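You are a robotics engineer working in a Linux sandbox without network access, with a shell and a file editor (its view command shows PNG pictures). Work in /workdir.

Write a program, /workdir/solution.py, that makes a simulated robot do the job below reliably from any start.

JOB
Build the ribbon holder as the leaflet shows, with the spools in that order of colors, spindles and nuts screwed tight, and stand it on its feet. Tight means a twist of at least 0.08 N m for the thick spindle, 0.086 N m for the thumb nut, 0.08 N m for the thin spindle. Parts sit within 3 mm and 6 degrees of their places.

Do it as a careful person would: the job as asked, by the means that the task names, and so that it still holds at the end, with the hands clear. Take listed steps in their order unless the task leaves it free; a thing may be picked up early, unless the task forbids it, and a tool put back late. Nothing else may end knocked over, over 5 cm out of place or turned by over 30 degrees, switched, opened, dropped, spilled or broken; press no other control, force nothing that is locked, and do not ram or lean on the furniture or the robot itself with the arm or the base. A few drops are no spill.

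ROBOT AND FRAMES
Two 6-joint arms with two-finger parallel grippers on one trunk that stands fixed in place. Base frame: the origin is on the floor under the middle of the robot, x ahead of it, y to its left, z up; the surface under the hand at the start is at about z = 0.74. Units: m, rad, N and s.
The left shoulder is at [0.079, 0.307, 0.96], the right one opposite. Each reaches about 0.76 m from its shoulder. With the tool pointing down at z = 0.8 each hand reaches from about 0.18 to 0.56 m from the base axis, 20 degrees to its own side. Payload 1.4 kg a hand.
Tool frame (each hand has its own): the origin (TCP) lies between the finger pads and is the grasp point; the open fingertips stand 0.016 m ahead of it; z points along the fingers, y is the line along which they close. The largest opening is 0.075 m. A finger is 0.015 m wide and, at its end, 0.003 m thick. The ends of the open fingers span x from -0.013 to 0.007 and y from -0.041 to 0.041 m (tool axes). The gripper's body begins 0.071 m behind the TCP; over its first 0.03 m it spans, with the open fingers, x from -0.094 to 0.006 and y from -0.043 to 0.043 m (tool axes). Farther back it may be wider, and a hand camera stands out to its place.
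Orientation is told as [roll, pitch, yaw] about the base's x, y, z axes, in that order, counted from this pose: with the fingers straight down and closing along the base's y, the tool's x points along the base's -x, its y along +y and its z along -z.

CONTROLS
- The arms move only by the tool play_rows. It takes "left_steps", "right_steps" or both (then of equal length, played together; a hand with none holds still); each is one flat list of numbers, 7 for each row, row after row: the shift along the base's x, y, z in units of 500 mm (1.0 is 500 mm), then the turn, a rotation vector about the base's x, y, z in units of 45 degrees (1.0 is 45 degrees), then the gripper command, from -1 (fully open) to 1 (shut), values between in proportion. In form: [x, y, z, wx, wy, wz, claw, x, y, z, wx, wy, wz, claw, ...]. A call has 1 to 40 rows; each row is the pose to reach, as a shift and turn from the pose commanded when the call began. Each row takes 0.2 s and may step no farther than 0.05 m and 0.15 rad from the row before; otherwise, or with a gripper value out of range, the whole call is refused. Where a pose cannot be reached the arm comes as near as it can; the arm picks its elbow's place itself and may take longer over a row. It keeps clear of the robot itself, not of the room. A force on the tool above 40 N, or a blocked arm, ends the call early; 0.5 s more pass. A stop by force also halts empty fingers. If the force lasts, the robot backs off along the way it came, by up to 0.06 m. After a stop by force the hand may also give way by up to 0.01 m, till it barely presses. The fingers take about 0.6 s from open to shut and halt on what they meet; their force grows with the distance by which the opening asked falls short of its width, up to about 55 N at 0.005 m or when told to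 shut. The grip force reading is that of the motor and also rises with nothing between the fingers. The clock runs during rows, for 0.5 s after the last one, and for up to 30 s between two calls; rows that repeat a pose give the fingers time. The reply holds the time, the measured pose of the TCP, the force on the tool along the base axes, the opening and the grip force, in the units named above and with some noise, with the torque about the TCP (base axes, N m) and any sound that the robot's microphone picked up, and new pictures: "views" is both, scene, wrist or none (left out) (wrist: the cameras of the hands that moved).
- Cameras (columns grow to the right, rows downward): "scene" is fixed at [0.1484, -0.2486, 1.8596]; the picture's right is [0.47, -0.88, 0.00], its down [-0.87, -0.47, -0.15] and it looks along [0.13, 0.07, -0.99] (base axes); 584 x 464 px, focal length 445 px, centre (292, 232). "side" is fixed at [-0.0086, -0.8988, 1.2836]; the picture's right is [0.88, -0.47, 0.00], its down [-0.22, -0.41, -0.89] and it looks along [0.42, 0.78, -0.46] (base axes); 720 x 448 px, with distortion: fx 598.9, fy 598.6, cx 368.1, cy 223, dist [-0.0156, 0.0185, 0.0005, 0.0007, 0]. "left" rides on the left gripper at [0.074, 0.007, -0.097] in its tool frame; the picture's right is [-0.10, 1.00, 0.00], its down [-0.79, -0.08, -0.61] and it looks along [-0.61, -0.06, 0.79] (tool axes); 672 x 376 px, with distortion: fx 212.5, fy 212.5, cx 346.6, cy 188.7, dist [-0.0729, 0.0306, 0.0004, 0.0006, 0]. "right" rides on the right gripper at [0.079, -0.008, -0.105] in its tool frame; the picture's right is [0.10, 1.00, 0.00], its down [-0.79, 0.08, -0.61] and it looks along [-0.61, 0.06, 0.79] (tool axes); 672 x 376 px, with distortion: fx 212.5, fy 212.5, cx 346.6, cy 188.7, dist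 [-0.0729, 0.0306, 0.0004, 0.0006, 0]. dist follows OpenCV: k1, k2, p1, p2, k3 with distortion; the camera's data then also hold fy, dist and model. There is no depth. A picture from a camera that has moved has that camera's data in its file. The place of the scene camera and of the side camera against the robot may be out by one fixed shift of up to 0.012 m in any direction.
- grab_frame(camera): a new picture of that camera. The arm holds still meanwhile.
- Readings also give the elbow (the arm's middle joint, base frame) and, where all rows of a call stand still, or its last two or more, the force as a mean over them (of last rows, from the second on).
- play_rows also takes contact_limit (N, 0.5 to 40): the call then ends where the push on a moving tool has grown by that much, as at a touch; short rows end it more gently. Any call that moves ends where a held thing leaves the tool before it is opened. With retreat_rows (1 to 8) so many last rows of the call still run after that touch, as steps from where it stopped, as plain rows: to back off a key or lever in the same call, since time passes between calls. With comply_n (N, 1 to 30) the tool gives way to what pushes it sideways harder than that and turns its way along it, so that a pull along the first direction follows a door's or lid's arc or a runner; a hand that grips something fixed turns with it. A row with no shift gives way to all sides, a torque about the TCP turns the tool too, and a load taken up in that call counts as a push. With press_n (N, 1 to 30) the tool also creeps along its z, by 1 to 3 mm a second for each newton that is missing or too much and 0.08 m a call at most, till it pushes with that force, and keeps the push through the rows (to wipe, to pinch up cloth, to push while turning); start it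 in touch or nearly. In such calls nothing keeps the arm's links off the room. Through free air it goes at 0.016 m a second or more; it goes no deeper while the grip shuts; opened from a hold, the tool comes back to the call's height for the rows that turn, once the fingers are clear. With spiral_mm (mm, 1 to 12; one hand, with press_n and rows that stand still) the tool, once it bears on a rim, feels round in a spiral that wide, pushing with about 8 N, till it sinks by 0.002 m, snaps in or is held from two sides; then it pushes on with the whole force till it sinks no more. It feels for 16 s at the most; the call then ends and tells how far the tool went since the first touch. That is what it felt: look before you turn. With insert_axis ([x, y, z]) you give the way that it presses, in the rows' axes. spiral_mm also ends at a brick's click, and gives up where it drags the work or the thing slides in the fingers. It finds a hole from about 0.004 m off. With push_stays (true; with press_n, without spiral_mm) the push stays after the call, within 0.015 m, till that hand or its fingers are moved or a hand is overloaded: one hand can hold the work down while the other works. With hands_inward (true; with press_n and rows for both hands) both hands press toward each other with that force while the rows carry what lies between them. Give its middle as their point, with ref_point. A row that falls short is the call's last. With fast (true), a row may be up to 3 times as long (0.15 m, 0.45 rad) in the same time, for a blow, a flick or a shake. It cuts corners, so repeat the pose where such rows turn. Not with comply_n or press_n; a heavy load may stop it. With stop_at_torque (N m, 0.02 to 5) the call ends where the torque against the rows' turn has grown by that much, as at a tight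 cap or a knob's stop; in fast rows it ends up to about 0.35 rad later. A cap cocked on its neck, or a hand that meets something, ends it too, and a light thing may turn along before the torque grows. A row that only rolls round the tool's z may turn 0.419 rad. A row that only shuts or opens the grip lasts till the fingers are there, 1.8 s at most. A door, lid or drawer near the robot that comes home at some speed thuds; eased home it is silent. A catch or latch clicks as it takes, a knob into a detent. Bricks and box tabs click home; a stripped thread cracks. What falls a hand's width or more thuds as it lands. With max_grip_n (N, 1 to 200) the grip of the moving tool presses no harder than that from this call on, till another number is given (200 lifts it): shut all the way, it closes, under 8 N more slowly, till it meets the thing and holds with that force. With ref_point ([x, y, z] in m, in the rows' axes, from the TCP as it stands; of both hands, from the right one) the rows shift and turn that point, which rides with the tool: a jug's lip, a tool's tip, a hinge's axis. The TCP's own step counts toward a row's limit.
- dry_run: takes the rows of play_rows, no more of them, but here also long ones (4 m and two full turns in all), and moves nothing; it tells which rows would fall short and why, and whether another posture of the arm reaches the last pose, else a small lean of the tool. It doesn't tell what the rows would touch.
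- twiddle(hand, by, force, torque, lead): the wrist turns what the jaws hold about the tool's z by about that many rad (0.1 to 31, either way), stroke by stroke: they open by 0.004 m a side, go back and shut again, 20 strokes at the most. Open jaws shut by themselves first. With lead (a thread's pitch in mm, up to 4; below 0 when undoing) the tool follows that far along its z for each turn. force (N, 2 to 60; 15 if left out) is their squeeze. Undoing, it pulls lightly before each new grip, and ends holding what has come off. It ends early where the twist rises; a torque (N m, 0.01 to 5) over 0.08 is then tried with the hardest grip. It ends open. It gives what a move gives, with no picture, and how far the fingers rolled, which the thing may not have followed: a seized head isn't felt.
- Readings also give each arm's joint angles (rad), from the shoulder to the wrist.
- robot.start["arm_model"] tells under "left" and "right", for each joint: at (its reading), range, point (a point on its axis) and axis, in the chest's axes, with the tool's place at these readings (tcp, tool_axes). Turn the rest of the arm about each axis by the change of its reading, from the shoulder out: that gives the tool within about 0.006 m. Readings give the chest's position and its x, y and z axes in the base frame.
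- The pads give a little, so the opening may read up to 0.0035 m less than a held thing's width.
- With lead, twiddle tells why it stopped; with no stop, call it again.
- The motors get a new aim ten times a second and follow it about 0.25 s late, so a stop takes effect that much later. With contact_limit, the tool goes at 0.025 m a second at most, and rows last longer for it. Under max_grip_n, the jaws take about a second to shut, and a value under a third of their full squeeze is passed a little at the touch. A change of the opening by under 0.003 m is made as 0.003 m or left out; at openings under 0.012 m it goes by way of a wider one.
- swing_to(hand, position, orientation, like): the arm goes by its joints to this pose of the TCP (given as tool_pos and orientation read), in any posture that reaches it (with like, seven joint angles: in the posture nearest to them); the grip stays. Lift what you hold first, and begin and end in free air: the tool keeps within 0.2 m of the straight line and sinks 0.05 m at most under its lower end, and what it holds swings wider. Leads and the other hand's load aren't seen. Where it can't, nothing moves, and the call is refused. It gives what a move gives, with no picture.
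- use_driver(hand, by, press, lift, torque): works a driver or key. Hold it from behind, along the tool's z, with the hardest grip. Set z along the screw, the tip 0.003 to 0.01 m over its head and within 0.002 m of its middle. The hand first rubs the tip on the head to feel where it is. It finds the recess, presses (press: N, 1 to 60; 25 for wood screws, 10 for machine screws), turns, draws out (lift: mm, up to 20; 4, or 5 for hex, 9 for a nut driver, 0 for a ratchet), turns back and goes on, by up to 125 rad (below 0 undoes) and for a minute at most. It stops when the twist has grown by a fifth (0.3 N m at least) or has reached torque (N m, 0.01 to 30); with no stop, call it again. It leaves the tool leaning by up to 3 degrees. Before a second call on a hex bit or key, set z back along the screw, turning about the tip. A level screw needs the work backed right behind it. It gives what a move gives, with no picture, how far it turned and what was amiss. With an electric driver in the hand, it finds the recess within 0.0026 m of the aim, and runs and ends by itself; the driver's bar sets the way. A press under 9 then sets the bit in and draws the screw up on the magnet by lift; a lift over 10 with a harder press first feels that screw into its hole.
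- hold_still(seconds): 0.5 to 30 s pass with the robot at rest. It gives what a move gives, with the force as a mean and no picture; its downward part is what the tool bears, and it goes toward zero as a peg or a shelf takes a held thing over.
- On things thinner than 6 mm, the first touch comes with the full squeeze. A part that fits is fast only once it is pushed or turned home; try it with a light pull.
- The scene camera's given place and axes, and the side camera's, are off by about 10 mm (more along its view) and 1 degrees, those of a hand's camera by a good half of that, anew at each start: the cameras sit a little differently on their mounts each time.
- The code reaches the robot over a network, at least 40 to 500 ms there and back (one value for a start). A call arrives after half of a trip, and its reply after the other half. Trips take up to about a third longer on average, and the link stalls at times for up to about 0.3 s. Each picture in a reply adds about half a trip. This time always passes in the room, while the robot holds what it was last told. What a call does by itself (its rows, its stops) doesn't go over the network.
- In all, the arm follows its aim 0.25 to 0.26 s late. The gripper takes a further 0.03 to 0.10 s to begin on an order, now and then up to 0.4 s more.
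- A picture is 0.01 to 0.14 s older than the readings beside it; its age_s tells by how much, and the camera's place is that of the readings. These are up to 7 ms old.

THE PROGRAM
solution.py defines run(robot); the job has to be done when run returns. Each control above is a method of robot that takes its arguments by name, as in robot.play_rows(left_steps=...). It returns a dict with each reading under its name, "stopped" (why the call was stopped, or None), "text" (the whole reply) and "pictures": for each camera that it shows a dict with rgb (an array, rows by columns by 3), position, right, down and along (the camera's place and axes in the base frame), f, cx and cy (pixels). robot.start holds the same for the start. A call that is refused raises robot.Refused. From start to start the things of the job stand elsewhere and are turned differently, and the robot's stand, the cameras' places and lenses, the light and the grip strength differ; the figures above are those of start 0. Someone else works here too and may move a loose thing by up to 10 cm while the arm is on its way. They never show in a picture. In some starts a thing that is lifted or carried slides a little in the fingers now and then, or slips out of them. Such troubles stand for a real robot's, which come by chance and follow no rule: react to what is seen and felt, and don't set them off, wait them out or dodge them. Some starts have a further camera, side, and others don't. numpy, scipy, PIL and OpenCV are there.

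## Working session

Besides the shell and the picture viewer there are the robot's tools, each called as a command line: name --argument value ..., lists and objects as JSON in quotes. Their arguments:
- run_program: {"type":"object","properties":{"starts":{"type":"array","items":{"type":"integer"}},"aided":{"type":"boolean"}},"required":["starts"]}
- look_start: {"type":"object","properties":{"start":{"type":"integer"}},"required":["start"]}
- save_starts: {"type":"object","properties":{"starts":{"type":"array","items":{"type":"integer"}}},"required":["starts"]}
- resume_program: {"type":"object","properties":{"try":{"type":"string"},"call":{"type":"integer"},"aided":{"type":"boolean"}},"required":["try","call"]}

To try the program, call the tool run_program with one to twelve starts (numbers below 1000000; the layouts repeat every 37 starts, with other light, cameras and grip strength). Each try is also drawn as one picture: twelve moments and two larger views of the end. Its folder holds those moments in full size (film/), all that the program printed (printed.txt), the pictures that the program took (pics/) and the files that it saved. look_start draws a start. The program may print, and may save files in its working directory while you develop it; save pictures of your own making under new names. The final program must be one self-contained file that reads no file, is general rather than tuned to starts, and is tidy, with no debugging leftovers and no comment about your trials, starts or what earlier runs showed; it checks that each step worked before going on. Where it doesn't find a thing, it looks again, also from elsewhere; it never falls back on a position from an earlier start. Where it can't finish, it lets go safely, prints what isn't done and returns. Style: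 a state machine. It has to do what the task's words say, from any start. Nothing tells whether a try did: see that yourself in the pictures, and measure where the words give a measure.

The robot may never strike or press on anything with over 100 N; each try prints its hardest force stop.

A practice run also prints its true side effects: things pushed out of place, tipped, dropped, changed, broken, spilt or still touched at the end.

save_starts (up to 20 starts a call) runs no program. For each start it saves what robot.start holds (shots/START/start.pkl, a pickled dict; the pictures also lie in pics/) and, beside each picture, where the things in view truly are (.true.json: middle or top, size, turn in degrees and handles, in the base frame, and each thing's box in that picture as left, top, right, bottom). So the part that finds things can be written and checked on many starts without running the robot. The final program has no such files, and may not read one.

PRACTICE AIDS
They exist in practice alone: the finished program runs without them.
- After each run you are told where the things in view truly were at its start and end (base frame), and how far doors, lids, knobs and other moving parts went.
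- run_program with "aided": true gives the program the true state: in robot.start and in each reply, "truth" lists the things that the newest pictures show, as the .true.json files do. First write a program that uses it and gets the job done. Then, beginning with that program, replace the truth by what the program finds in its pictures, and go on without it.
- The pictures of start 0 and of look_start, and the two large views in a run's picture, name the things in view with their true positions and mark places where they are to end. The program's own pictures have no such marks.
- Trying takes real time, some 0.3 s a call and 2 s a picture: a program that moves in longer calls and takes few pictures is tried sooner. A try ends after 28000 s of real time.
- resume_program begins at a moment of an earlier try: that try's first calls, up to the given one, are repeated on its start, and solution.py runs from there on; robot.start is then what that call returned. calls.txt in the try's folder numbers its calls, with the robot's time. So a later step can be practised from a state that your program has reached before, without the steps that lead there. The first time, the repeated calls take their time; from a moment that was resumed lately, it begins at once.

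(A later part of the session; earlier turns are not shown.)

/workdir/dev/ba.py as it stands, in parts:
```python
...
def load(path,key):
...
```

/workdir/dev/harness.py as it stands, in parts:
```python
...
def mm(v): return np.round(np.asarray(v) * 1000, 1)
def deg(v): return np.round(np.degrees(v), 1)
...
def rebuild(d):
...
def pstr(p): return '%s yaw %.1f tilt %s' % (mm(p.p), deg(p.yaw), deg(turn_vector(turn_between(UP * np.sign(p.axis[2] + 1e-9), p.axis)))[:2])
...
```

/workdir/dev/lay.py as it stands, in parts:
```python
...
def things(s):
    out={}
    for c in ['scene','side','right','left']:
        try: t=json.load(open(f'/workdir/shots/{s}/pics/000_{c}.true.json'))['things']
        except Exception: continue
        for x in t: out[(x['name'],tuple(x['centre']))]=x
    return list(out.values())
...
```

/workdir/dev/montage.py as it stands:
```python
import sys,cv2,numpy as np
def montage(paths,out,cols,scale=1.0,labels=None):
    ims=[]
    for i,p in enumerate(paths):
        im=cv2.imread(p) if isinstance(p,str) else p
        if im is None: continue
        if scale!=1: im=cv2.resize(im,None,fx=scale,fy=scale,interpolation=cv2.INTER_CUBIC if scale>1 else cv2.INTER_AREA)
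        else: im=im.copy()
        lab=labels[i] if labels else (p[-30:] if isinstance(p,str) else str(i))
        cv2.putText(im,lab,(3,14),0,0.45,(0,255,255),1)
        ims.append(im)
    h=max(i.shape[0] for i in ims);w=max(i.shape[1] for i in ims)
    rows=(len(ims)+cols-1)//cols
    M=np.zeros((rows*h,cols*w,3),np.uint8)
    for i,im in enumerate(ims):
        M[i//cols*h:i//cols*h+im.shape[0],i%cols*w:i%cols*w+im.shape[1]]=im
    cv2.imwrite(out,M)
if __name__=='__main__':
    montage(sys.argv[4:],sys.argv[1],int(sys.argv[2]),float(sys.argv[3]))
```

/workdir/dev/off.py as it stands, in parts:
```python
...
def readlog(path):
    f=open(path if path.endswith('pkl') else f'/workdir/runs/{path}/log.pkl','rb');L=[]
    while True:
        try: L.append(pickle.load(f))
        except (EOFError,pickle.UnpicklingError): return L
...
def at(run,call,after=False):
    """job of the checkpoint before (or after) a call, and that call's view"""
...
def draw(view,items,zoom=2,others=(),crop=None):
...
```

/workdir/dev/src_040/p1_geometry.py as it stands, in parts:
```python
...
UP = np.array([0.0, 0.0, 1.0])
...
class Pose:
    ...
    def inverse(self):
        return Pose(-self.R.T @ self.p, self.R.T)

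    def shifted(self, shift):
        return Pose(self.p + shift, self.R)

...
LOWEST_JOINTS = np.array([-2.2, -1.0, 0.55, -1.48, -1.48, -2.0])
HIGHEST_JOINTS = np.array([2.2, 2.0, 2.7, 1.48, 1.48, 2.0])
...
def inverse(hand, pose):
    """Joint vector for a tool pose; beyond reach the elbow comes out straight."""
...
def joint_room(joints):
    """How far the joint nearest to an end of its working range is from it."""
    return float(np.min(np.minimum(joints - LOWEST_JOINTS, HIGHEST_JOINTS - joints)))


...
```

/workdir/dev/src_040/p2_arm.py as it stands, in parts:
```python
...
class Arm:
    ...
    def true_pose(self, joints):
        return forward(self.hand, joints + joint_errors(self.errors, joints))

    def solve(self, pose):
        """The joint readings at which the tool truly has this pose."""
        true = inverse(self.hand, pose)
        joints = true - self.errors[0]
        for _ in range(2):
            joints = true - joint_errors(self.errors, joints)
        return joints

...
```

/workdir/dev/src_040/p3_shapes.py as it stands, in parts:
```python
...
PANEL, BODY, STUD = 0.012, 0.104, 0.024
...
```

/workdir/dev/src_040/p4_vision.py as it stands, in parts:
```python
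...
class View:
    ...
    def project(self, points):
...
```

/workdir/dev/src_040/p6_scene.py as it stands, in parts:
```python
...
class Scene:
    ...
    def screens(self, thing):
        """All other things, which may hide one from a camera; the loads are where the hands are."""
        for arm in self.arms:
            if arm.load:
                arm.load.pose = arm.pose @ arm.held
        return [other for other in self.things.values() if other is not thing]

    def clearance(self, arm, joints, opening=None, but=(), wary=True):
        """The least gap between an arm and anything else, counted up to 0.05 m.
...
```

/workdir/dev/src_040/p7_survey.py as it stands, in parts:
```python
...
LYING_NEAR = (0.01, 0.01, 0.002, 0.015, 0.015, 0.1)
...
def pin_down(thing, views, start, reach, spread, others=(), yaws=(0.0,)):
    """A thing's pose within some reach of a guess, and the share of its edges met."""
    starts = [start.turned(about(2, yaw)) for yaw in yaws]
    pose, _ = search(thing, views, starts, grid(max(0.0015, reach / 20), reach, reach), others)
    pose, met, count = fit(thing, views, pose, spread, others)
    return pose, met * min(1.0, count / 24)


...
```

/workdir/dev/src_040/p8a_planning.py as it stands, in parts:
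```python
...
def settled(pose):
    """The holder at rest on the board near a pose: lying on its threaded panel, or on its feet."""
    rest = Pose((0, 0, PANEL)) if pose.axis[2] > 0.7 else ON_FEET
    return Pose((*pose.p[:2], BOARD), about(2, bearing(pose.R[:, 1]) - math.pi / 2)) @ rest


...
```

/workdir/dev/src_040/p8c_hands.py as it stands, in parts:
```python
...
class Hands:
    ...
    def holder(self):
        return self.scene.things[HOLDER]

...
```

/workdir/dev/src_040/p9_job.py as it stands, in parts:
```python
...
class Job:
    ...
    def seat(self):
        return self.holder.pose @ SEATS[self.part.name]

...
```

```bash
cd /workdir; n=$(grep -n "NEXT take_panel" runs/040_start217/notes.txt | head -1 | cut -d: -f1); tail -n +$((n-8)) runs/040_start217/notes.txt | cut -c1-220 | head -64; sed -n '/def lay_on/,/def stand_up/p' src/p9_job.py; grep -n "^def postures_facing" -A22 src/*.py
```

```text
  [491] locate r nut 1 True [ 473.9 -136.7  763.3] yaw -52.7 tilt [0. 0.] 0.92/59 TRUE [ 469 -136  757] y70.0 t0
  [494] grip r nut 1 t 1405.8 [ 469.  -134.7  763.5] yaw 97.5 tilt [-0.1  0.5] roll 100.1 aim-p [-0.6 -0.2  0. ] open 26.9 F [-0.5 -0.7  0.1] Mz 0.01
  [498] let go t 1416.4 [320.2 -68.6 771.3] yaw 120.2 tilt [ 0.2 -0.1] roll 95.5 aim-p [-1.6 -0.4 -5.1] open 45.8 F [ 0.7  0.  -0.1] Mz -0.01
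  [502] locate r threaded panel True [ 394.2 -223.   760.5] yaw 12.9 tilt [0.1 0.7] 0.85/220 TRUE [ 390 -223  755] y-77.0 t0
  [506] grip r threaded panel t 1442.7 [ 412.7 -265.7  886.4] yaw -92.4 tilt [14.9  0.8] roll -81.0 aim-p [-0.3  0.1 -1.3] open 4.2 F [0.5 0.4 1.4] Mz -0.03
  [511] let go t 1456.5 [451.5 -12.3 885.5] yaw 156.8 tilt [ -6.  -13.4] roll 60.0 aim-p [ 2.1 -0.5 -0.4] open 30.2 F [2.7 1.9 1.4] Mz 0.0
  [512] led to [499.2 -13.  761. ] yaw -98.6 tilt [-0.  0.] guess [493.1 -15.1 761. ] yaw -98.3 tilt [0. 0.]
  [515] locate r threaded panel True [493.3 -12.7 760.1] yaw -95.9 tilt [0.3 0.5] 0.80/142 0.73/143 TRUE [489 -12 755] y175.0 t0
=== call 515 time 1465.8 cpu 172 NEXT take_panel ['plain panel']
  [517] locate r plain panel True [ 378.4 -526.9  792.4] yaw -23.7 tilt [ -5.5 -89.4] 0.79/154 0.79/154 TRUE [ 369 -525  794] y-93.0 t90
  [522] grip r plain panel t 1488.4 [ 372.5 -523.2  826.2] yaw 86.5 tilt [0.2 0.7] roll 54.1 aim-p [ 0.1 -0.3  1.3] open 11.7 F [-0.1  0.  -1.2] Mz -0.03
=== call 523 time 1490.5 cpu 174 NEXT lay_on ['plain panel']
  [528] locate l threaded panel False [493.3 -12.7 760.1] yaw -95.9 tilt [0.3 0.5] 0.47/279 0.47/279 0.28/225 TRUE [489 -12 755] y175.0 t0
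  [531] locate l threaded panel False [493.3 -12.7 760.1] yaw -95.9 tilt [0.3 0.5] 0.28/178 0.29/199 0.23/278 TRUE [489 -12 755] y175.0 t0
  [533] locate l threaded panel False [493.3 -12.7 760.1] yaw -95.9 tilt [0.3 0.5] 0.28/243 0.34/239 0.28/280 TRUE [489 -12 755] y175.0 t0
!!! [533] TROUBLE lay_on ['plain panel'] the left hand's camera doesn't see the studs
=== call 533 time 1543.5 cpu 201 NEXT recover ['plain panel']
=== call 535 time 1556.8 cpu 202 NEXT lay_on ['plain panel']
  [539] locate l threaded panel False [493.3 -12.7 760.1] yaw -95.9 tilt [0.3 0.5] 0.40/255 0.42/238 0.27/278 TRUE [489 -12 755] y175.0 t0
  [541] locate l threaded panel False [493.3 -12.7 760.1] yaw -95.9 tilt [0.3 0.5] 0.21/248 0.21/248 0.28/218 TRUE [489 -12 755] y175.0 t0
  [544] locate l threaded panel False [493.3 -12.7 760.1] yaw -95.9 tilt [0.3 0.5] 0.40/280 0.40/280 0.38/258 TRUE [489 -12 755] y175.0 t0
!!! [544] TROUBLE lay_on ['plain panel'] the left hand's camera doesn't see the studs
=== call 544 time 1598.2 cpu 227 NEXT recover ['plain panel']
=== call 547 time 1614.4 cpu 227 NEXT lay_on ['plain panel']
  [551] locate l threaded panel False [493.3 -12.7 760.1] yaw -95.9 tilt [0.3 0.5] 0.22/243 0.26/243 0.40/258 TRUE [489 -12 755] y175.0 t0
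!!! [552] TROUBLE lay_on ['plain panel'] a pose was out of the left arm's reach
=== call 552 time 1635.0 cpu 235 NEXT recover ['plain panel']
=== call 554 time 1641.7 cpu 236 NEXT lay_on ['plain panel']
  [558] locate l threaded panel False [493.3 -12.7 760.1] yaw -95.9 tilt [0.3 0.5] 0.40/243 0.40/243 0.30/227 TRUE [489 -12 755] y175.0 t0
  [560] locate l threaded panel False [493.3 -12.7 760.1] yaw -95.9 tilt [0.3 0.5] 0.41/246 0.41/246 0.33/280 TRUE [489 -12 755] y175.0 t0
  [562] locate l threaded panel False [493.3 -12.7 760.1] yaw -95.9 tilt [0.3 0.5] 0.44/252 0.44/252 0.20/279 TRUE [489 -12 755] y175.0 t0
!!! [562] TROUBLE lay_on ['plain panel'] the left hand's camera doesn't see the studs
=== call 562 time 1673.8 cpu 258 NEXT recover ['plain panel']
=== call 564 time 1687.3 cpu 259 NEXT lay_on ['plain panel']
  [568] locate l threaded panel False [493.3 -12.7 760.1] yaw -95.9 tilt [0.3 0.5] 0.34/251 0.34/251 0.18/173 TRUE [489 -12 755] y175.0 t0
  [570] locate l threaded panel False [493.3 -12.7 760.1] yaw -95.9 tilt [0.3 0.5] 0.24/254 0.23/243 0.16/267 TRUE [489 -12 755] y175.0 t0
  [572] locate l threaded panel False [493.3 -12.7 760.1] yaw -95.9 tilt [0.3 0.5] 0.35/251 0.35/251 0.26/281 TRUE [489 -12 755] y175.0 t0
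!!! [572] TROUBLE lay_on ['plain panel'] the left hand's camera doesn't see the studs
=== call 572 time 1720.1 cpu 281 NEXT recover ['plain panel']
=== call 575 time 1734.5 cpu 282 NEXT lay_on ['plain panel']
  [579] locate l threaded panel False [493.3 -12.7 760.1] yaw -95.9 tilt [0.3 0.5] 0.36/251 0.36/251 0.30/263 TRUE [489 -12 755] y175.0 t0
  [581] locate l threaded panel False [493.3 -12.7 760.1] yaw -95.9 tilt [0.3 0.5] 0.19/257 0.22/255 0.22/231 TRUE [489 -12 755] y175.0 t0
!!! [582] TROUBLE lay_on ['plain panel'] a pose was out of the left arm's reach
=== call 582 time 1762.9 cpu 297 NEXT recover ['plain panel']
=== call 584 time 1769.7 cpu 298 NEXT lay_on ['plain panel']
  [588] locate l threaded panel False [493.3 -12.7 760.1] yaw -95.9 tilt [0.3 0.5] 0.31/242 0.36/242 0.27/278 TRUE [489 -12 755] y175.0 t0
  [590] locate l threaded panel False [493.3 -12.7 760.1] yaw -95.9 tilt [0.3 0.5] 0.38/268 0.30/284 0.17/168 TRUE [489 -12 755] y175.0 t0
  [593] locate l threaded panel True [491.5 -13.1 759.3] yaw -95.9 tilt [-0.4  0.7] 0.75/279 0.75/279 TRUE [489 -12 755] y175.0 t0
  [593] studs [493.4 -12.5 887.3] yaw -95.8 tilt [-0.4  0.7] vs [ 0.2 -0.3 -0. ] eye [ 58.  101.2 253.9] 0.64/44
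   [596] SAYS ['taken']
  [596] watch [491.7 -10.9 926.4] yaw -96.1 tilt [-0.2 -0.1] off [-0.5  0.2  0.9] 0.89/165 threaded  [489 -12 755] y175.0 t0 | plain end [486 -10 922] y-5.0 t179
   [598] SAYS ['taken']
  [598] watch [493.8 -10.4 904.7] yaw -95.9 tilt [-0.3  0.9] off [-0.8  1.2 -0.2] 0.88/165 threaded  [489 -12 755] y175.0 t0 | plain end [488 -10 901] y-5.0 t179
  [600] sink 4.0 [ 1.7 -0.9 -4. ]
   [602] SAYS ['taken']
  [602] watch [494.8 -12.5 884.4] yaw -95.9 tilt [-0.1  0. ] off [0.2 0.3 0.1] 0.86/150 threaded  [489 -12 755] y175.0 t0 | plain end [489 -12 881] y-5.0 t179
   [604] SAYS ['taken']
  [604] watch [495.  -11.8 875.5] yaw -95.0 tilt [0.2 0.8] off [-0.1  0.5  0.6] 0.84/153 threaded  [489 -12 755] y175.0 t0 | plain end [490 -11 872] y-4.0 t179
  [606] let go t 1833.8 [490.1 -48.1 870.1] yaw 175.3 tilt [-89.7   7.3] roll 91.4 aim-p [ 0.1  1.1 -1.8] open 21.8 F [-2.   0.  -0.5] Mz 0.01
=== call 607 time 1836.1 cpu 316 NEXT check_part ['plain panel']
  [612] locate r threaded panel True [493.8 -12.9 759.7] yaw -96.9 tilt [0.7 0.4] 0.62/39 0.62/39 0.62/39 TRUE [489 -12 755] y175.0 t0
  [612] height plain panel -0.3 0.83/128
=== call 612 time 1852.9 cpu 318 NEXT place_holder ['nut 1']
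  [614] locate r threaded panel True [494.3 -12.8 759.4] yaw -94.9 tilt [-0.1  0.3] 0.77/204 0.77/204 TRUE [489 -12 755] y175.0 t0
    def lay_on(self):
        """Lowers the plain panel over the studs, guided by the left hand's camera."""
        arm = self.right
        over = arm.solve(self.seat.shifted((STUD + 0.025) * UP) @ arm.held.inverse())
        self.scene.travel(arm, max((over + (swing, 0, 0, 0, 0, 0) for swing in (-0.38, 0.38)),
                                   key=lambda joints: min(0.03, self.scene.clearance(arm, joints))))
        view, studs = self.eyes.sight_studs(self.left, self.holder, 2 * self.setbacks)
        up = studs.axis
        self.scene.travel(arm, studs.shifted((PANEL + 0.025) * up) @ arm.held.inverse())
        for height in (0.018, 0.009):
            arm.slide(studs.shifted((PANEL + height) * up) @ arm.held.inverse(), 0.01)
            arm.held = arm.pose.inverse() @ self.eyes.watch(arm, self.left.look())
        goal = self.hands.find_studs(studs, view.camera.p)
        arm.slide(goal.shifted(-(STUD + 0.015) * up) @ arm.held.inverse(), 0.004, fading=5, free=False)
        if (self.eyes.watch(arm, self.left.look()).p - self.seat.p) @ up > 0.006:
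            raise Trouble("the plain panel doesn't go down")
        arm.relax()
        arm.let_go(0.005)
        self.hands.withdraw(arm, 0.04)
        return "check_part"

    def stand_up(self):
src/p7_survey.py:118:def postures_facing(arm, points, count=12000):
src/p7_survey.py-119-    """Many postures over the table that show some of the points.
src/p7_survey.py-120-
src/p7_survey.py-121-    Returns them, the camera's places, and its distances to the points it shows.
src/p7_survey.py-122-    """
src/p7_survey.py-123-    low, high = (-1.0, 0.0, 0.7, -0.7, -0.5, -1.9), (1.2, 1.2, 1.9, 0.25, 0.5, 1.9)
src/p7_survey.py-124-    postures = np.random.default_rng(0).uniform(low, high, (count, 6)) * MIRROR[arm.hand]
src/p7_survey.py-125-    postures[:, 3] += math.pi - postures[:, 1] - postures[:, 2]
src/p7_survey.py-126-    (*_, tcps), axes = chain(arm.hand, postures + joint_errors(arm.errors, postures))
src/p7_survey.py-127-    local = arm.mount.inverse()(np.einsum("nji,nmj->nmi", axes, points - tcps[:, None]))
src/p7_survey.py-128-    x, y, z = np.moveaxis(local, -1, 0)
src/p7_survey.py-129-    shown = (np.abs(x) < 1.2 * z) & (-0.7 * z < y) & (y < 0.4 * np.abs(x) - 0.2 * z)
src/p7_survey.py-130-    kept = shown.any(1) & (np.abs(postures[:, 3]) < HIGHEST_JOINTS[3] - 0.02)
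src/p7_survey.py-131-    distances = np.where(shown, np.linalg.norm(local, axis=2), np.inf)
src/p7_survey.py-132-    return postures[kept], (tcps + axes @ arm.mount.p)[kept], distances[kept]
src/p7_survey.py-133-
src/p7_survey.py-134-
src/p7_survey.py-135-def varied_postures(scene, arm, landmarks, count, used):
src/p7_survey.py-136-    """Postures, as unlike each other and those used as may be, that show landmarks from near by."""
src/p7_survey.py-137-    choices = []
src/p7_survey.py-138-    for joints, _, distances in itertools.islice(zip(*postures_facing(arm, landmarks)), 1500):
src/p7_survey.py-139-        if (np.isfinite(distances).sum() >= 3 and 0.82 < arm.true_pose(joints).p[2] < 0.96
src/p7_survey.py-140-                and scene.clearance(arm, joints) > 0.04):
```

```bash
cd /workdir/dev; cat > t.py <<'EOF'
from off import *
ims=[]
for call in (528,531,533,539,544,593):
    job,v=at('040_start217',call);H=job.holder
    pose,met=pin_down(H,[v],settled(H.pose),0.0045,LYING_NEAR,job.scene.screens(H))
    print(call,pstr(pose),met,'eye',mm(v.camera.p-H.pose.p),deg(v.joints))
    ims.append(draw(v,[(H,H.pose)],zoom=2,crop=440))
cv2.imwrite('/tmp/a.png',np.vstack([np.hstack(ims[:3]),np.hstack(ims[3:])]))
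EOF
python3 t.py; sed -n 1,141p ../src/p4_vision.py;  sed -n 179,235p ../src/p4_vision.py; grep -n calibrated ../runs/040_start217/notes.txt
```

```text
528 [493.7 -12.5 758.2] yaw -95.6 tilt [-0.4  0.5] 0.4946236559139785 eye [ 37.4  87.1 348.4] [-36.2  29.8  65.8  46.6  10.5  95. ]
531 [492.3 -15.  761.5] yaw -94.3 tilt [-0.3  0.5] 0.2235294117647059 eye [-88.5 -21.5 354. ] [-28.8  37.1  49.6  64.    8.5 -76.5]
533 [491.9 -12.1 760.4] yaw -96.4 tilt [-0.   0.8] 0.42578125 eye [-61.6 -12.8 391.7] [ -25.4   40.7   39.9   85.4   16.1 -101.6]
539 [492.6 -12.3 760.4] yaw -96.4 tilt [-0.1  0.3] 0.3828125 eye [-64.5 -13.1 392.9] [ -25.6   38.8   43.    83.4   15.9 -102.3]
544 [492.7  -9.9 760.3] yaw -95.7 tilt [-0.1  0.8] 0.3892857142857143 eye [-19.9  53.8 388.9] [-46.2  36.3  48.3  70.   -9.   89.8]
593 [491.5 -13.1 759.3] yaw -95.9 tilt [-0.4  0.7] 0.7455197132616488 eye [ 58.1 101.4 381.1] [-32.2  36.   45.7  62.8  17.6  97.8]

# ---------------------------------------------------------------------------
# Vision
# ---------------------------------------------------------------------------


# A thing lies level, or leans on one of the board's edges.
LEANS = ((0, 0, 0), (0, 0.33, 0), (0, -0.33, 0), (0.33, 0, 0), (-0.33, 0, 0))


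def sample(image, pixels):
    """Interpolates an image at an array of pixel positions."""
    flat = pixels.reshape(-1, 2).astype(np.float32)
    padded = np.pad(flat, ((0, -len(flat) % 256 or 256), (0, 0))).reshape(-1, 256, 2)
    values = cv2.remap(image, padded, None, cv2.INTER_LINEAR, borderMode=cv2.BORDER_REPLICATE)
    return values.reshape(-1, *image.shape[2:])[:len(flat)].reshape(
        pixels.shape[:-1] + image.shape[2:])


class View:
    """A picture of a hand's camera, with the state of the arm that took it."""

    def __init__(self, arm, picture):
        self.arm, self.joints, self.opening = arm, arm.joints, arm.opening
        self.rgb = np.ascontiguousarray(picture["rgb"], np.uint8)
        self.focal = np.array([picture["f"], picture.get("fy", picture["f"])])
        self.centre = np.array([picture["cx"], picture["cy"]])
        self.distortion = picture.get("dist", np.zeros(5))
        self.marks = {}
        self.place()

    def place(self):
        """Puts the camera where the arm's calibration now has it."""
        self.tool = self.arm.true_pose(self.joints)
        self.camera = self.tool @ self.arm.mount

    def project(self, points):
        local = (points - self.camera.p) @ self.camera.R
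        depth = np.maximum(local[..., 2], 0.2 * np.abs(local[..., :2]).max(-1) + 1e-6)
        x, y = local[..., 0] / depth, local[..., 1] / depth
        k1, k2, p1, p2, k3 = self.distortion
        r2 = x * x + y * y
        gain = 1 + r2 * (k1 + r2 * (k2 + r2 * k3))
        return self.centre + self.focal * np.stack([
            x * gain + 2 * p1 * x * y + p2 * (r2 + 2 * x * x),
            y * gain + 2 * p2 * x * y + p1 * (r2 + 2 * y * y)], -1)

    def rays(self, pixels):
        """Directions of pixels in the camera's frame."""
        matrix = np.diag([*self.focal, 1.0])
        matrix[:2, 2] = self.centre
        flat = cv2.undistortPoints(np.array(pixels, float).reshape(-1, 1, 2), matrix,
                                   np.array(self.distortion))[:, 0]
        return unit(np.column_stack([flat, np.ones(len(flat))]))

    def range_to(self, thing, pose):
        """Distance from the camera to the nearest of a thing's solids."""
        return min(np.linalg.norm(pose(solid.middle) - self.camera.p) for solid in thing.solids)

    def hand_solids(self):
        return [(self.tool, PALM)] + [
            (self.tool.shifted(side * self.opening / 2 * self.tool.R[:, 1]), finger)
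            for side, finger in FINGERS.items()]

    def shows(self, points, others=()):
        """Which points are in the picture and not behind the hand or other things."""
        pixels = self.project(points)
        seen = ((pixels > 4) & (pixels < np.array(self.rgb.shape[1::-1]) - 5)).all(-1)
        screens = [(pose, solid, 0.002) for pose, solid in self.hand_solids()]
        screens += [(thing.pose, solid, 0.001) for thing in others for solid in thing.all_solids]
        for pose, solid, grown in screens:
            local = pose.inverse()
            seen &= ~solid.hides(local(self.camera.p), local(points), grown)
        return seen

    def outline(self, thing, pose, others=()):
        """Visible edge samples of a thing: points, normals in the picture, signedness."""
        edges = thing.edges(pose.inverse()(self.camera.p))
        edges = edges[self.shows(pose(edges[:, :3]), others)]
        points = pose(edges[:, :3])
        along = unit(self.project(points + 1e-4 * edges[:, 3:6] @ pose.R.T) - self.project(points))
        return points, along[:, ::-1] * (-1, 1), edges[:, 6] > 0

    @functools.lru_cache(maxsize=4)
    def smooth(self):
        return cv2.GaussianBlur(self.rgb.astype(np.float32), (0, 0), 0.6)

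    def grain(self, blur=0):
        """Per pixel, the doubled direction of the edge there; short where it is faint."""
        if blur:
            return cv2.GaussianBlur(self.grain(), (0, 0), blur)
        image = np.sqrt(cv2.GaussianBlur(self.rgb.astype(np.float32), (0, 0), 1.1) + 4)
        dx, dy = (cv2.Sobel(image, -1, *order, scale=1 / 8) for order in ((1, 0), (0, 1)))
        xx, yy, xy = (dx * dx).sum(2), (dy * dy).sum(2), (dx * dy).sum(2)
        return np.dstack([xx - yy, 2 * xy]) / (xx + yy + 0.25 ** 2)[..., None]

    def warmth(self, others=()):
        """Per pixel, how much more red than blue there is; NaN where the table is hidden."""
        image = np.log(self.smooth() + 8)
        warmth = image[..., 0] - image[..., 2]
        hidden = np.pad(np.zeros(np.array(warmth.shape) - 2, np.uint8), 1, constant_values=1)
        screens = [(thing.pose, solid) for thing in others for solid in thing.all_solids]
        for pose, solid in self.hand_solids() + screens:
            corners = pose(solid.corners)
            if ((corners - self.camera.p) @ self.camera.axis).max() > 0:
                hull = cv2.convexHull(self.project(corners).round().astype(np.int32))
                cv2.fillConvexPoly(hidden, hull, 1)
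        hidden = cv2.dilate(hidden, np.ones((7, 7), np.uint8)) > 0
        return np.where(hidden, np.nan, warmth - np.percentile(warmth[~hidden], 35))

    def edge_offsets(self, pixels, normals, signed, reach):
        """How far along its normal the edge nearest each pixel lies, and how strong it is."""
        steps = np.arange(-round(2 * reach) - 2, round(2 * reach) + 3) / 2
        line = pixels[:, None] + steps[:, None] * normals[:, None]
        along = (normals[:, ::-1] * (-1, 1))[:, None]
        profile = sum(sample(self.smooth(), line + k * along) for k in (-1, 0, 1)) / 3
        rises, colour = profile[:, 2:] - profile[:, :-2], np.ptp(profile, axis=2)
        whitening = np.maximum(rises.max(2) + rises.min(2).clip(None, 0), colour[:, :-2] - colour[:, 2:])
        shade = np.sqrt(220 / (profile.mean((1, 2)) + 10))[:, None]
        slope = np.where(signed[:, None], shade * whitening, np.linalg.norm(rises, axis=2))
        before, middle, after = slope[:, :-2], slope[:, 1:-1], slope[:, 2:]
        peaks = np.where((middle >= before) & (middle > after), middle.clip(0), 0)
        best = (np.sqrt(peaks) * np.exp(-0.5 * (steps[2:-2] / reach) ** 2)).argmax(1)
        at = np.arange(len(best)), best
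        bend = np.maximum(2 * middle[at] - before[at] - after[at], 1e-6)
        return steps[2:-2][best] + np.clip(0.25 * (after[at] - before[at]) / bend, -0.5, 0.5), peaks[at]

    def flatten(self, height, radius, cell):
        """The level plane at a height as seen from above: its points and their colours."""
        ticks = np.arange(-radius, radius, cell)
        x, y = np.meshgrid(ticks + self.camera.p[0], ticks + self.camera.p[1])
        points = np.dstack([x, y, np.full_like(x, height)])
        return points, sample(self.smooth(), self.project(points))


def nudged(pose, step, axes):
    """A pose after a small shift and turn, both given in some axes."""
    return Pose(pose.p + axes @ step[:3], turn(axes @ step[3:]) @ pose.R)


def search(thing, views, starts, shifts, others=()):
    """The pose, among shifts of some poses, at which a thing's edges match best."""
    best, cell = (-1.0, starts[0]), np.linalg.norm(shifts[1] - shifts[0])
    for start in starts:
        total, count = np.zeros(len(shifts)), 0
        for view in views:
            points, normals, _ = view.outline(thing, start, others)
            every = max(1, len(points) // 60)
            points, (nx, ny) = points[::every], normals[::every].T
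            doubled = np.column_stack([nx * nx - ny * ny, 2 * nx * ny])
            grain = view.grain(int(0.45 * cell * view.focal[0] / view.range_to(thing, starts[0])))
            for first in range(0, len(shifts), 2000) if len(points) else ():
                pixels = view.project(shifts[first:first + 2000, None] + points)
                total[first:first + 2000] += (sample(grain, pixels) * doubled).sum((1, 2))
            count += len(points)
        score = total.max() / (count + 10)
        if score > best[0]:
            best = score, start.shifted(shifts[total.argmax()])
    return best[1], float(best[0])


def grid(cell, *reaches, axes=np.eye(3)):
    """Shifts that fill a box, which reaches so far along each of the axes."""
    ticks = [cell * np.arange(-round(reach / cell), round(reach / cell) + 1)
             for reach in (*reaches, 0, 0)[:3]]
    return np.stack(np.meshgrid(*ticks), -1).reshape(-1, 3) @ axes.T


def ring_colour(view, spool, pose):
    """Name of the ribbon colour on a spool's face, if it is one."""
    bore, inner, outer, _, _ = spool.size
    rings = [pose(circle(radius, 0)[:, :3]) for radius in ((inner + outer) / 2, (bore + inner) / 2)]
    seen = view.shows(rings[0]) & view.shows(rings[1])
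    if seen.sum() < 8:
        return None
    colour, white = (sample(view.smooth(), view.project(ring[seen])) + 1 for ring in rings)
    shown = np.median(np.log(colour / white), 0)
    distance = np.linalg.norm(pose.p - view.camera.p)
    misses = {}
    for name, (share, _) in SPOOLS.items():
        # From afar, blur mixes the ribbon's colour and the dark bore into the white.
        for mixed in np.linspace(0, min(0.85, 1.8 * distance), 7):
            ratio = np.log(np.array(share) / (1 - mixed + mixed * np.array(share)))
            miss = shown - ratio
            misses[name, mixed] = np.linalg.norm(miss - 0.6 * miss.mean()) / np.linalg.norm(ratio)
    name, mixed = min(misses, key=misses.get)
    return name if misses[name, mixed] < 0.33 else None


def fit_spool(view, spool, start, others=()):
    """A spool's pose from the rings on its face in one picture, with the share met."""
    scale = view.focal[0] / np.linalg.norm(start.p - view.camera.p)
    reaches = [max(1.2, scale * reach) for reach in (0.003, 0.002, 0.0015, 0.001)]
    pose, met, count = fit(spool, [view], start, (0.03,) * 3 + (0.3, 0.3, 0), others,
                           start.R, reaches)
    return pose, met * min(1.0, count / 36)

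1:calibrated miss 0.24 8 [[-0.007, -0.014, -0.012, -0.03, -0.041, -0.055], [-0.012, -0.001, -0.019, -0.002, -0.02, -0.028]]
2:calibrated miss 0.23 11 [[-0.008, -0.013, -0.013, -0.029, -0.041, -0.055], [-0.012, -0.007, -0.021, -0.001, -0.021, -0.028]]
4:calibrated miss 0.35 11 [[-0.018, -0.019, 0.009, -0.049, -0.049, -0.064], [-0.009, 0.0, -0.01, -0.011, -0.018, -0.023]]
5:calibrated miss 0.38 11 [[-0.018, -0.015, 0.012, -0.045, -0.05, -0.066], [-0.007, 0.007, -0.012, -0.009, -0.017, -0.023]]
```

View /tmp/a.png

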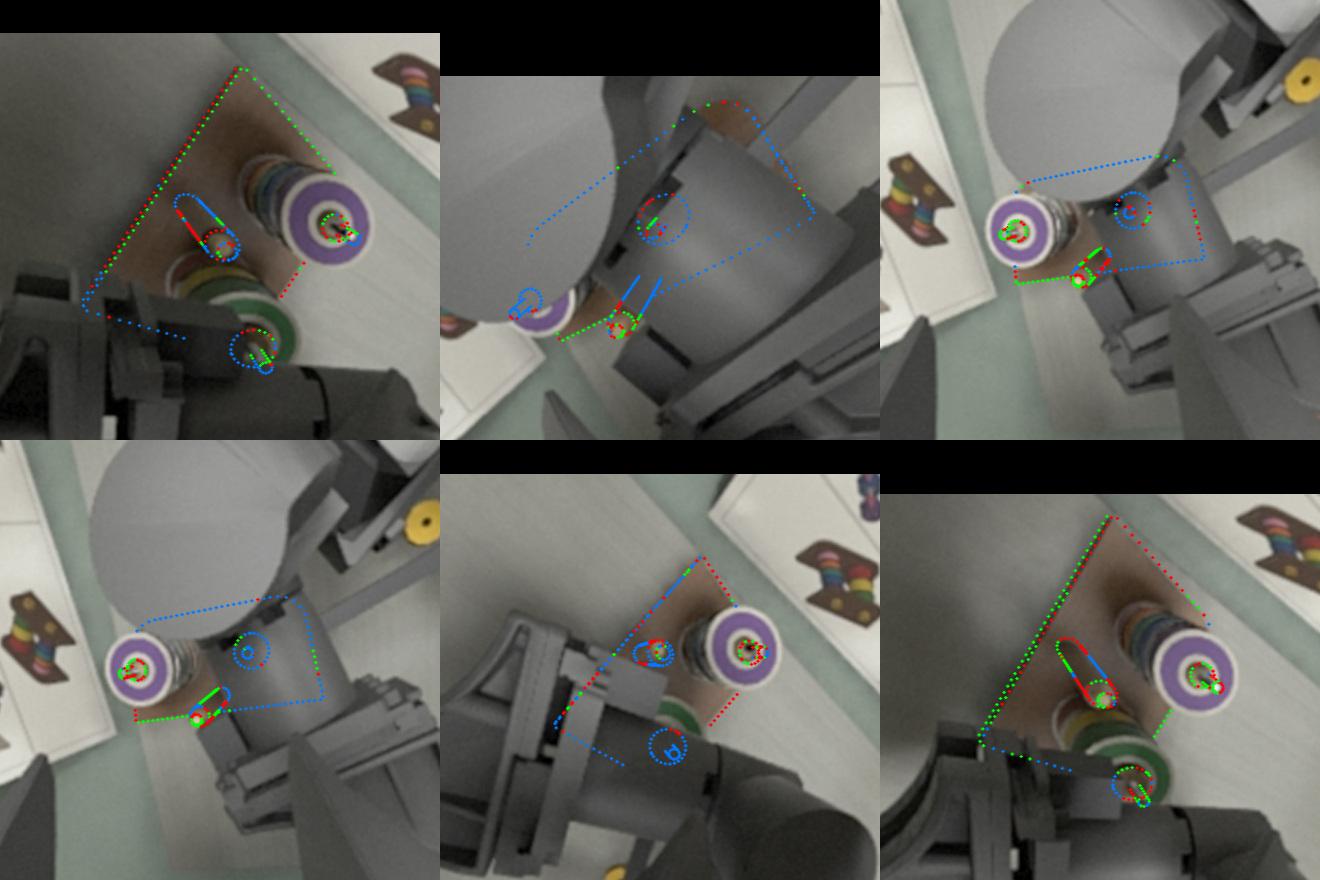

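```bash
cd /workdir/dev; cat > t.py <<'EOF'
from off import *
for run in sorted(glob.glob('/workdir/runs/0[34][0789]_start*')):
    cs=sorted(glob.glob(run+'/ck/*lay_on*.pkl'))
    if not cs or run.split('/')[-1][:3] not in('038','039','040'): continue
    job=rebuild(pickle.load(open(cs[0],'rb')));arm=job.right;sc=job.scene
    over=arm.solve(job.seat.shifted((STUD+0.025)*UP)@arm.held.inverse())
    print(run[-12:],pstr(job.holder.pose)[:34],[int(1000*sc.clearance(arm,over+(s,0,0,0,0,0))) for s in(0,-0.38,-0.5,-0.65,0.38)],'no board',int(1000*sc.clearance(arm,over+(-0.38,0,0,0,0,0),but=[sc.board])),deg(over))
EOF
python3 t.py
```

```text
/038_start20 [419.6  94.5 759.1] yaw -81.8 tilt [25, 19, -11, -38, -26] no board 19 [ 26.3  54.1  98.9 -69.  -71.5  94.3]
/038_start23 [452.4  54.9 760.1] yaw -88.7 tilt [25, 50, 50, 50, -26] no board 50 [ 19.1  54.1 100.2 -68.1 -71.7  94. ]
/038_start24 [318.4 148.4 761.1] yaw -73.6 tilt [25, 50, 41, 7, -23] no board 50 [ 34.8  51.6 107.5 -69.9 -70.2  91.6]
/038_start26 [471.1  49.6 759.7] yaw -90.6 tilt [25, 42, 21, 8, -29] no board 42 [ 19.2  54.9  97.4 -67.3 -70.9  88.3]
/038_start29 [458.8  20.3 760.2] yaw -91.1 tilt [25, 50, 50, 50, -24] no board 50 [ 16.6  52.6 104.3 -68.5 -71.2  88.8]
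/038_start30 [453.6  24.6 759.4] yaw -88.9 tilt [25, 33, 18, 12, -24] no board 33 [ 16.3  53.2 103.  -69.7 -73.7  92.4]
/038_start31 [397.5 106.9 760.9] yaw -82.6 tilt [25, 50, 38, 11, -26] no board 50 [ 28.9  52.4 104.3 -69.5 -70.9  91.2]
/038_start35 [488.3 -22.2 760.3] yaw -99.9 tilt [25, 50, 50, 50, -23] no board 50 [  9.3  50.8 108.2 -69.4 -69.3  89.3]
/038_start78 [474.5   1.7 759.2] yaw -98.8 tilt [25, 30, 26, 33, -22] no board 30 [ 11.1  50.5 109.8 -68.3 -69.8  91.6]
/038_start81 [455.6  55.6 759.1] yaw -93.5 tilt [25, -28, -45, -54, -24] no board -28 [ 18.7  51.3 106.7 -70.  -67.5  93.6]
039_start111 [457.1  46.2 759.4] yaw -90.5 tilt [25, 8, -9, -20, -26] no board 8 [ 18.7  53.2 102.5 -68.8 -69.7  94.5]
039_start112 [492.5  -6.5 760.3] yaw -97.7 tilt [23, 50, 50, 50, -27] no board 50 [ 11.6  53.  103.  -70.2 -71.7  87.9]
039_start113 [496.8   5.1 761. ] yaw -97.7 tilt [25, 50, 42, 42, -25] no board 50 [ 13.4  53.3 101.4 -68.1 -69.4  91.1]
039_start114 [389.  112.2 760.7] yaw -81.2 tilt [24, 50, 50, 50, -27] no board 50 [ 28.9  52.9 103.1 -69.5 -72.2  91.6]
039_start115 [469.4   9.9 760.6] yaw -97.8 tilt [25, 32, 27, 32, -22] no board 32 [ 12.5  50.8 109.8 -69.6 -69.6  92.6]
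039_start130 [482.4  -2.2 760. ] yaw -97.6 tilt [25, 50, 50, 50, -23] no board 50 [ 10.7  51.8 106.6 -68.5 -70.7  91.3]
039_start132 [435.1  55.3 759.3] yaw -88.4 tilt [25, 50, 41, 31, -26] no board 50 [ 17.8  52.1 106.6 -66.5 -71.3  93.5]
039_start139 [471.8 -11.5 760.9] yaw -98.0 tilt [25, 50, 50, 50, -22] no board 50 [ 10.3  49.8 110.8 -69.1 -71.3  91.2]
039_start144 [519.4 -13.1 759.3] yaw -107.3 til [25, 50, 50, 50, -20] no board 50 [ 12.3  50.9 107.  -70.2 -62.1  91.8]
039_start145 [486.   -2.5 760.4] yaw -98.5 tilt [25, 43, 32, 31, -25] no board 43 [ 11.4  52.  106.6 -70.5 -70.1  93.3]
039_start147 [389.8  97.3 760.7] yaw -81.7 tilt [25, 50, 50, 50, -24] no board 50 [ 25.3  51.8 105.9 -68.9 -72.4  89.7]
040_start188 [433.9  75.2 761.1] yaw -85.6 tilt [24, 50, 50, 36, -26] no board 50 [ 22.6  54.8  98.8 -67.  -74.6  90.5]
040_start189 [479.2  -1.4 759.7] yaw -99.6 tilt [25, 28, 25, 33, -22] no board 28 [ 10.5  50.4 110.  -68.6 -69.6  91.4]
040_start192 [445.1  52.1 761.3] yaw -90.8 tilt [25, -17, -35, -46, -25] no board -17 [ 18.8  51.4 106.7 -71.4 -70.2  94.5]
040_start193 [475.3   5.8 761. ] yaw -97.7 tilt [25, 50, 50, 50, -24] no board 50 [ 10.6  51.9 108.  -71.6 -68.7  96.5]
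040_start195 [470.4  28.1 760.2] yaw -90.0 tilt [25, 50, 50, 50, -26] no board 50 [ 15.5  54.1  99.6 -68.6 -72.   94.3]
040_start199 [485.2  12.9 760.4] yaw -97.5 tilt [24, 50, 50, 50, -25] no board 50 [ 10.6  52.7 104.4 -65.6 -71.5  93.9]
040_start208 [502.   -3.4 759.6] yaw -97.8 tilt [25, 50, 50, 50, -25] no board 50 [ 11.1  53.7 100.8 -68.1 -70.8  93.3]
040_start209 [374.  109.9 759. ] yaw -84.2 tilt [25, 37, 9, -12, -23] no board 37 [ 27.6  50.5 110.4 -70.  -66.7  90.8]
040_start212 [473.   -0.3 760.2] yaw -101.6 til [25, -2, -8, -3, -22] no board -2 [  9.4  49.2 113.3 -69.1 -66.9  92.9]
040_start214 [448.3  29.4 758.7] yaw -89.3 tilt [23, 50, 50, 50, -26] no board 50 [ 18.4  52.4 104.  -67.3 -71.2  89.2]
040_start217 [493.3 -12.7 760.1] yaw -95.9 tilt [25, -38, -50, -53, -26] no board -38 [ 10.9  53.  102.9 -66.7 -72.7  92.6]
040_start220 [492.3 -21.2 760.7] yaw -97.1 tilt [23, 50, 50, 50, -26] no board 50 [  9.5  53.  103.8 -68.4 -71.9  88.3]
```

```bash
cd /workdir/dev; cat > t.py <<'EOF'
from off import *
for run in sorted(glob.glob('/workdir/runs/0[34][0789]_start*')):
    cs=sorted(glob.glob(run+'/ck/*lay_on*.pkl'))
    if not cs or run.split('/')[-1][:3] not in('038','039','040'): continue
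    job=rebuild(pickle.load(open(cs[0],'rb')));arm=job.right;sc=job.scene
    over=arm.solve(job.seat.shifted((STUD+0.025)*UP)@arm.held.inverse())
    W=[over+(-0.38,-p,p,0,0,0) for p in(0,0.1,0.2,0.3,0.4)]
    if sc.clearance(arm,W[0])>0.035: continue
    print(run[-12:],[int(1000*sc.clearance(arm,w)) for w in W],[round(float(joint_room(w)),2) for w in W],[mm((arm.true_pose(w)@arm.held).p-job.seat.p).astype(int).tolist() for w in W[::2]])
print(deg(LOWEST_JOINTS),deg(HIGHEST_JOINTS))
EOF
python3 t.py
```

```text
/038_start20 [19, 39, 50, 50, 50] [0.23, 0.23, 0.23, 0.23, 0.23] [[120, -161, 49], [86, -163, 89], [45, -166, 122]]
/038_start30 [33, 50, 50, 50, 50] [0.19, 0.19, 0.19, 0.19, 0.19] [[92, -169, 49], [56, -165, 88], [14, -161, 120]]
/038_start78 [30, 50, 50, 50, 50] [0.26, 0.26, 0.26, 0.26, 0.26] [[82, -175, 49], [45, -169, 86], [1, -162, 116]]
/038_start81 [-28, -7, 15, 38, 50] [0.26, 0.26, 0.26, 0.26, 0.26] [[103, -172, 49], [67, -170, 87], [24, -169, 117]]
039_start111 [8, 29, 50, 50, 50] [0.26, 0.26, 0.26, 0.26, 0.26] [[99, -172, 49], [64, -170, 88], [22, -167, 120]]
039_start115 [32, 50, 50, 50, 50] [0.26, 0.26, 0.26, 0.26, 0.26] [[85, -174, 49], [48, -168, 87], [4, -162, 116]]
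040_start189 [28, 49, 50, 50, 50] [0.27, 0.27, 0.27, 0.27, 0.27] [[80, -177, 49], [43, -170, 86], [0, -163, 116]]
040_start192 [-17, 3, 25, 49, 50] [0.23, 0.23, 0.23, 0.23, 0.23] [[102, -168, 49], [66, -166, 87], [23, -164, 117]]
040_start212 [-2, 18, 41, 50, 50] [0.27, 0.27, 0.27, 0.27, 0.27] [[81, -175, 49], [43, -168, 85], [-1, -161, 114]]
040_start217 [-38, -17, 3, 27, 50] [0.21, 0.21, 0.21, 0.21, 0.21] [[75, -181, 49], [40, -174, 88], [0, -166, 120]]
[-126.1  -57.3   31.5  -84.8  -84.8 -114.6] [126.1 114.6 154.7  84.8  84.8 114.6]
```

```bash
cd /workdir/dev; cat > t.py <<'EOF'
from off import *
L=readlog('040_start209')
for i in range(875,885):
    n,k,r=L[i]
    if 'right_tool_pos' in r:
        T=[t for t in r.get('truth') or [] if 'nut' in t['name'] and t['centre'][0]<0.22]
        print(i,n,len(k.get('right_steps',[]))//7,r['right_tool_pos'],r['right_gripper_width'],r['right_grasp_force'],r['right_wrist_force'],[(t['centre'],t.get('tilt')) for t in T])
ims=[]
for call in (838,844,858,864,877,890,897,1005):
    job,v=at('040_start209',call,after=True);nut=job.things['nut 2']
    c=v.project(np.array([[0.197,-0.181,0.754]]))[0].astype(int);im=np.pad(v.rgb,((60,60),(60,60),(0,0)))[c[1]+15:c[1]+105,c[0]+15:c[0]+105,::-1]
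    ims.append(cv2.resize(im,None,fx=3.5,fy=3.5,interpolation=cv2.INTER_CUBIC))
cv2.imwrite('/tmp/a.png',np.vstack([np.hstack(ims[:4]),np.hstack(ims[4:])]))
EOF
python3 t.py
```

```text
876 play_rows 13 [0.222, -0.1795, 0.8317] 0.0308 0.1 [-0.4, 0.9, 0.9] [([0.197, -0.185, 0.754], 90)]
877 play_rows 12 [0.2202, -0.1826, 0.8258] 0.0308 0.0 [-0.4, 0.0, 0.2] [([0.197, -0.185, 0.754], 90)]
879 play_rows 19 [0.1984, -0.1854, 0.7729] 0.0308 0.1 [-0.4, -1.2, 0.2] [([0.197, -0.185, 0.754], 90)]
880 play_rows 1 [0.1987, -0.1852, 0.773] 0.0156 50.4 [0.0, -1.5, 0.1] [([0.194, -0.184, 0.755], 66)]
881 play_rows 3 [0.1987, -0.1852, 0.773] 0.0156 50.0 [-0.5, -1.5, -0.2] [([0.194, -0.184, 0.755], 66)]
882 play_rows 3 [0.1988, -0.1851, 0.773] 0.0156 49.9 [-0.5, -1.0, -0.1] [([0.194, -0.184, 0.755], 66)]
883 play_rows 1 [0.1974, -0.1855, 0.7736] 0.0335 0.5 [-0.1, -0.7, -0.5] [([0.199, -0.184, 0.752], 48)]
884 play_rows 8 [0.2182, -0.1835, 0.8149] 0.0335 0.1 [0.0, -1.3, -0.4] [([0.201, -0.183, 0.751], 42)]
```

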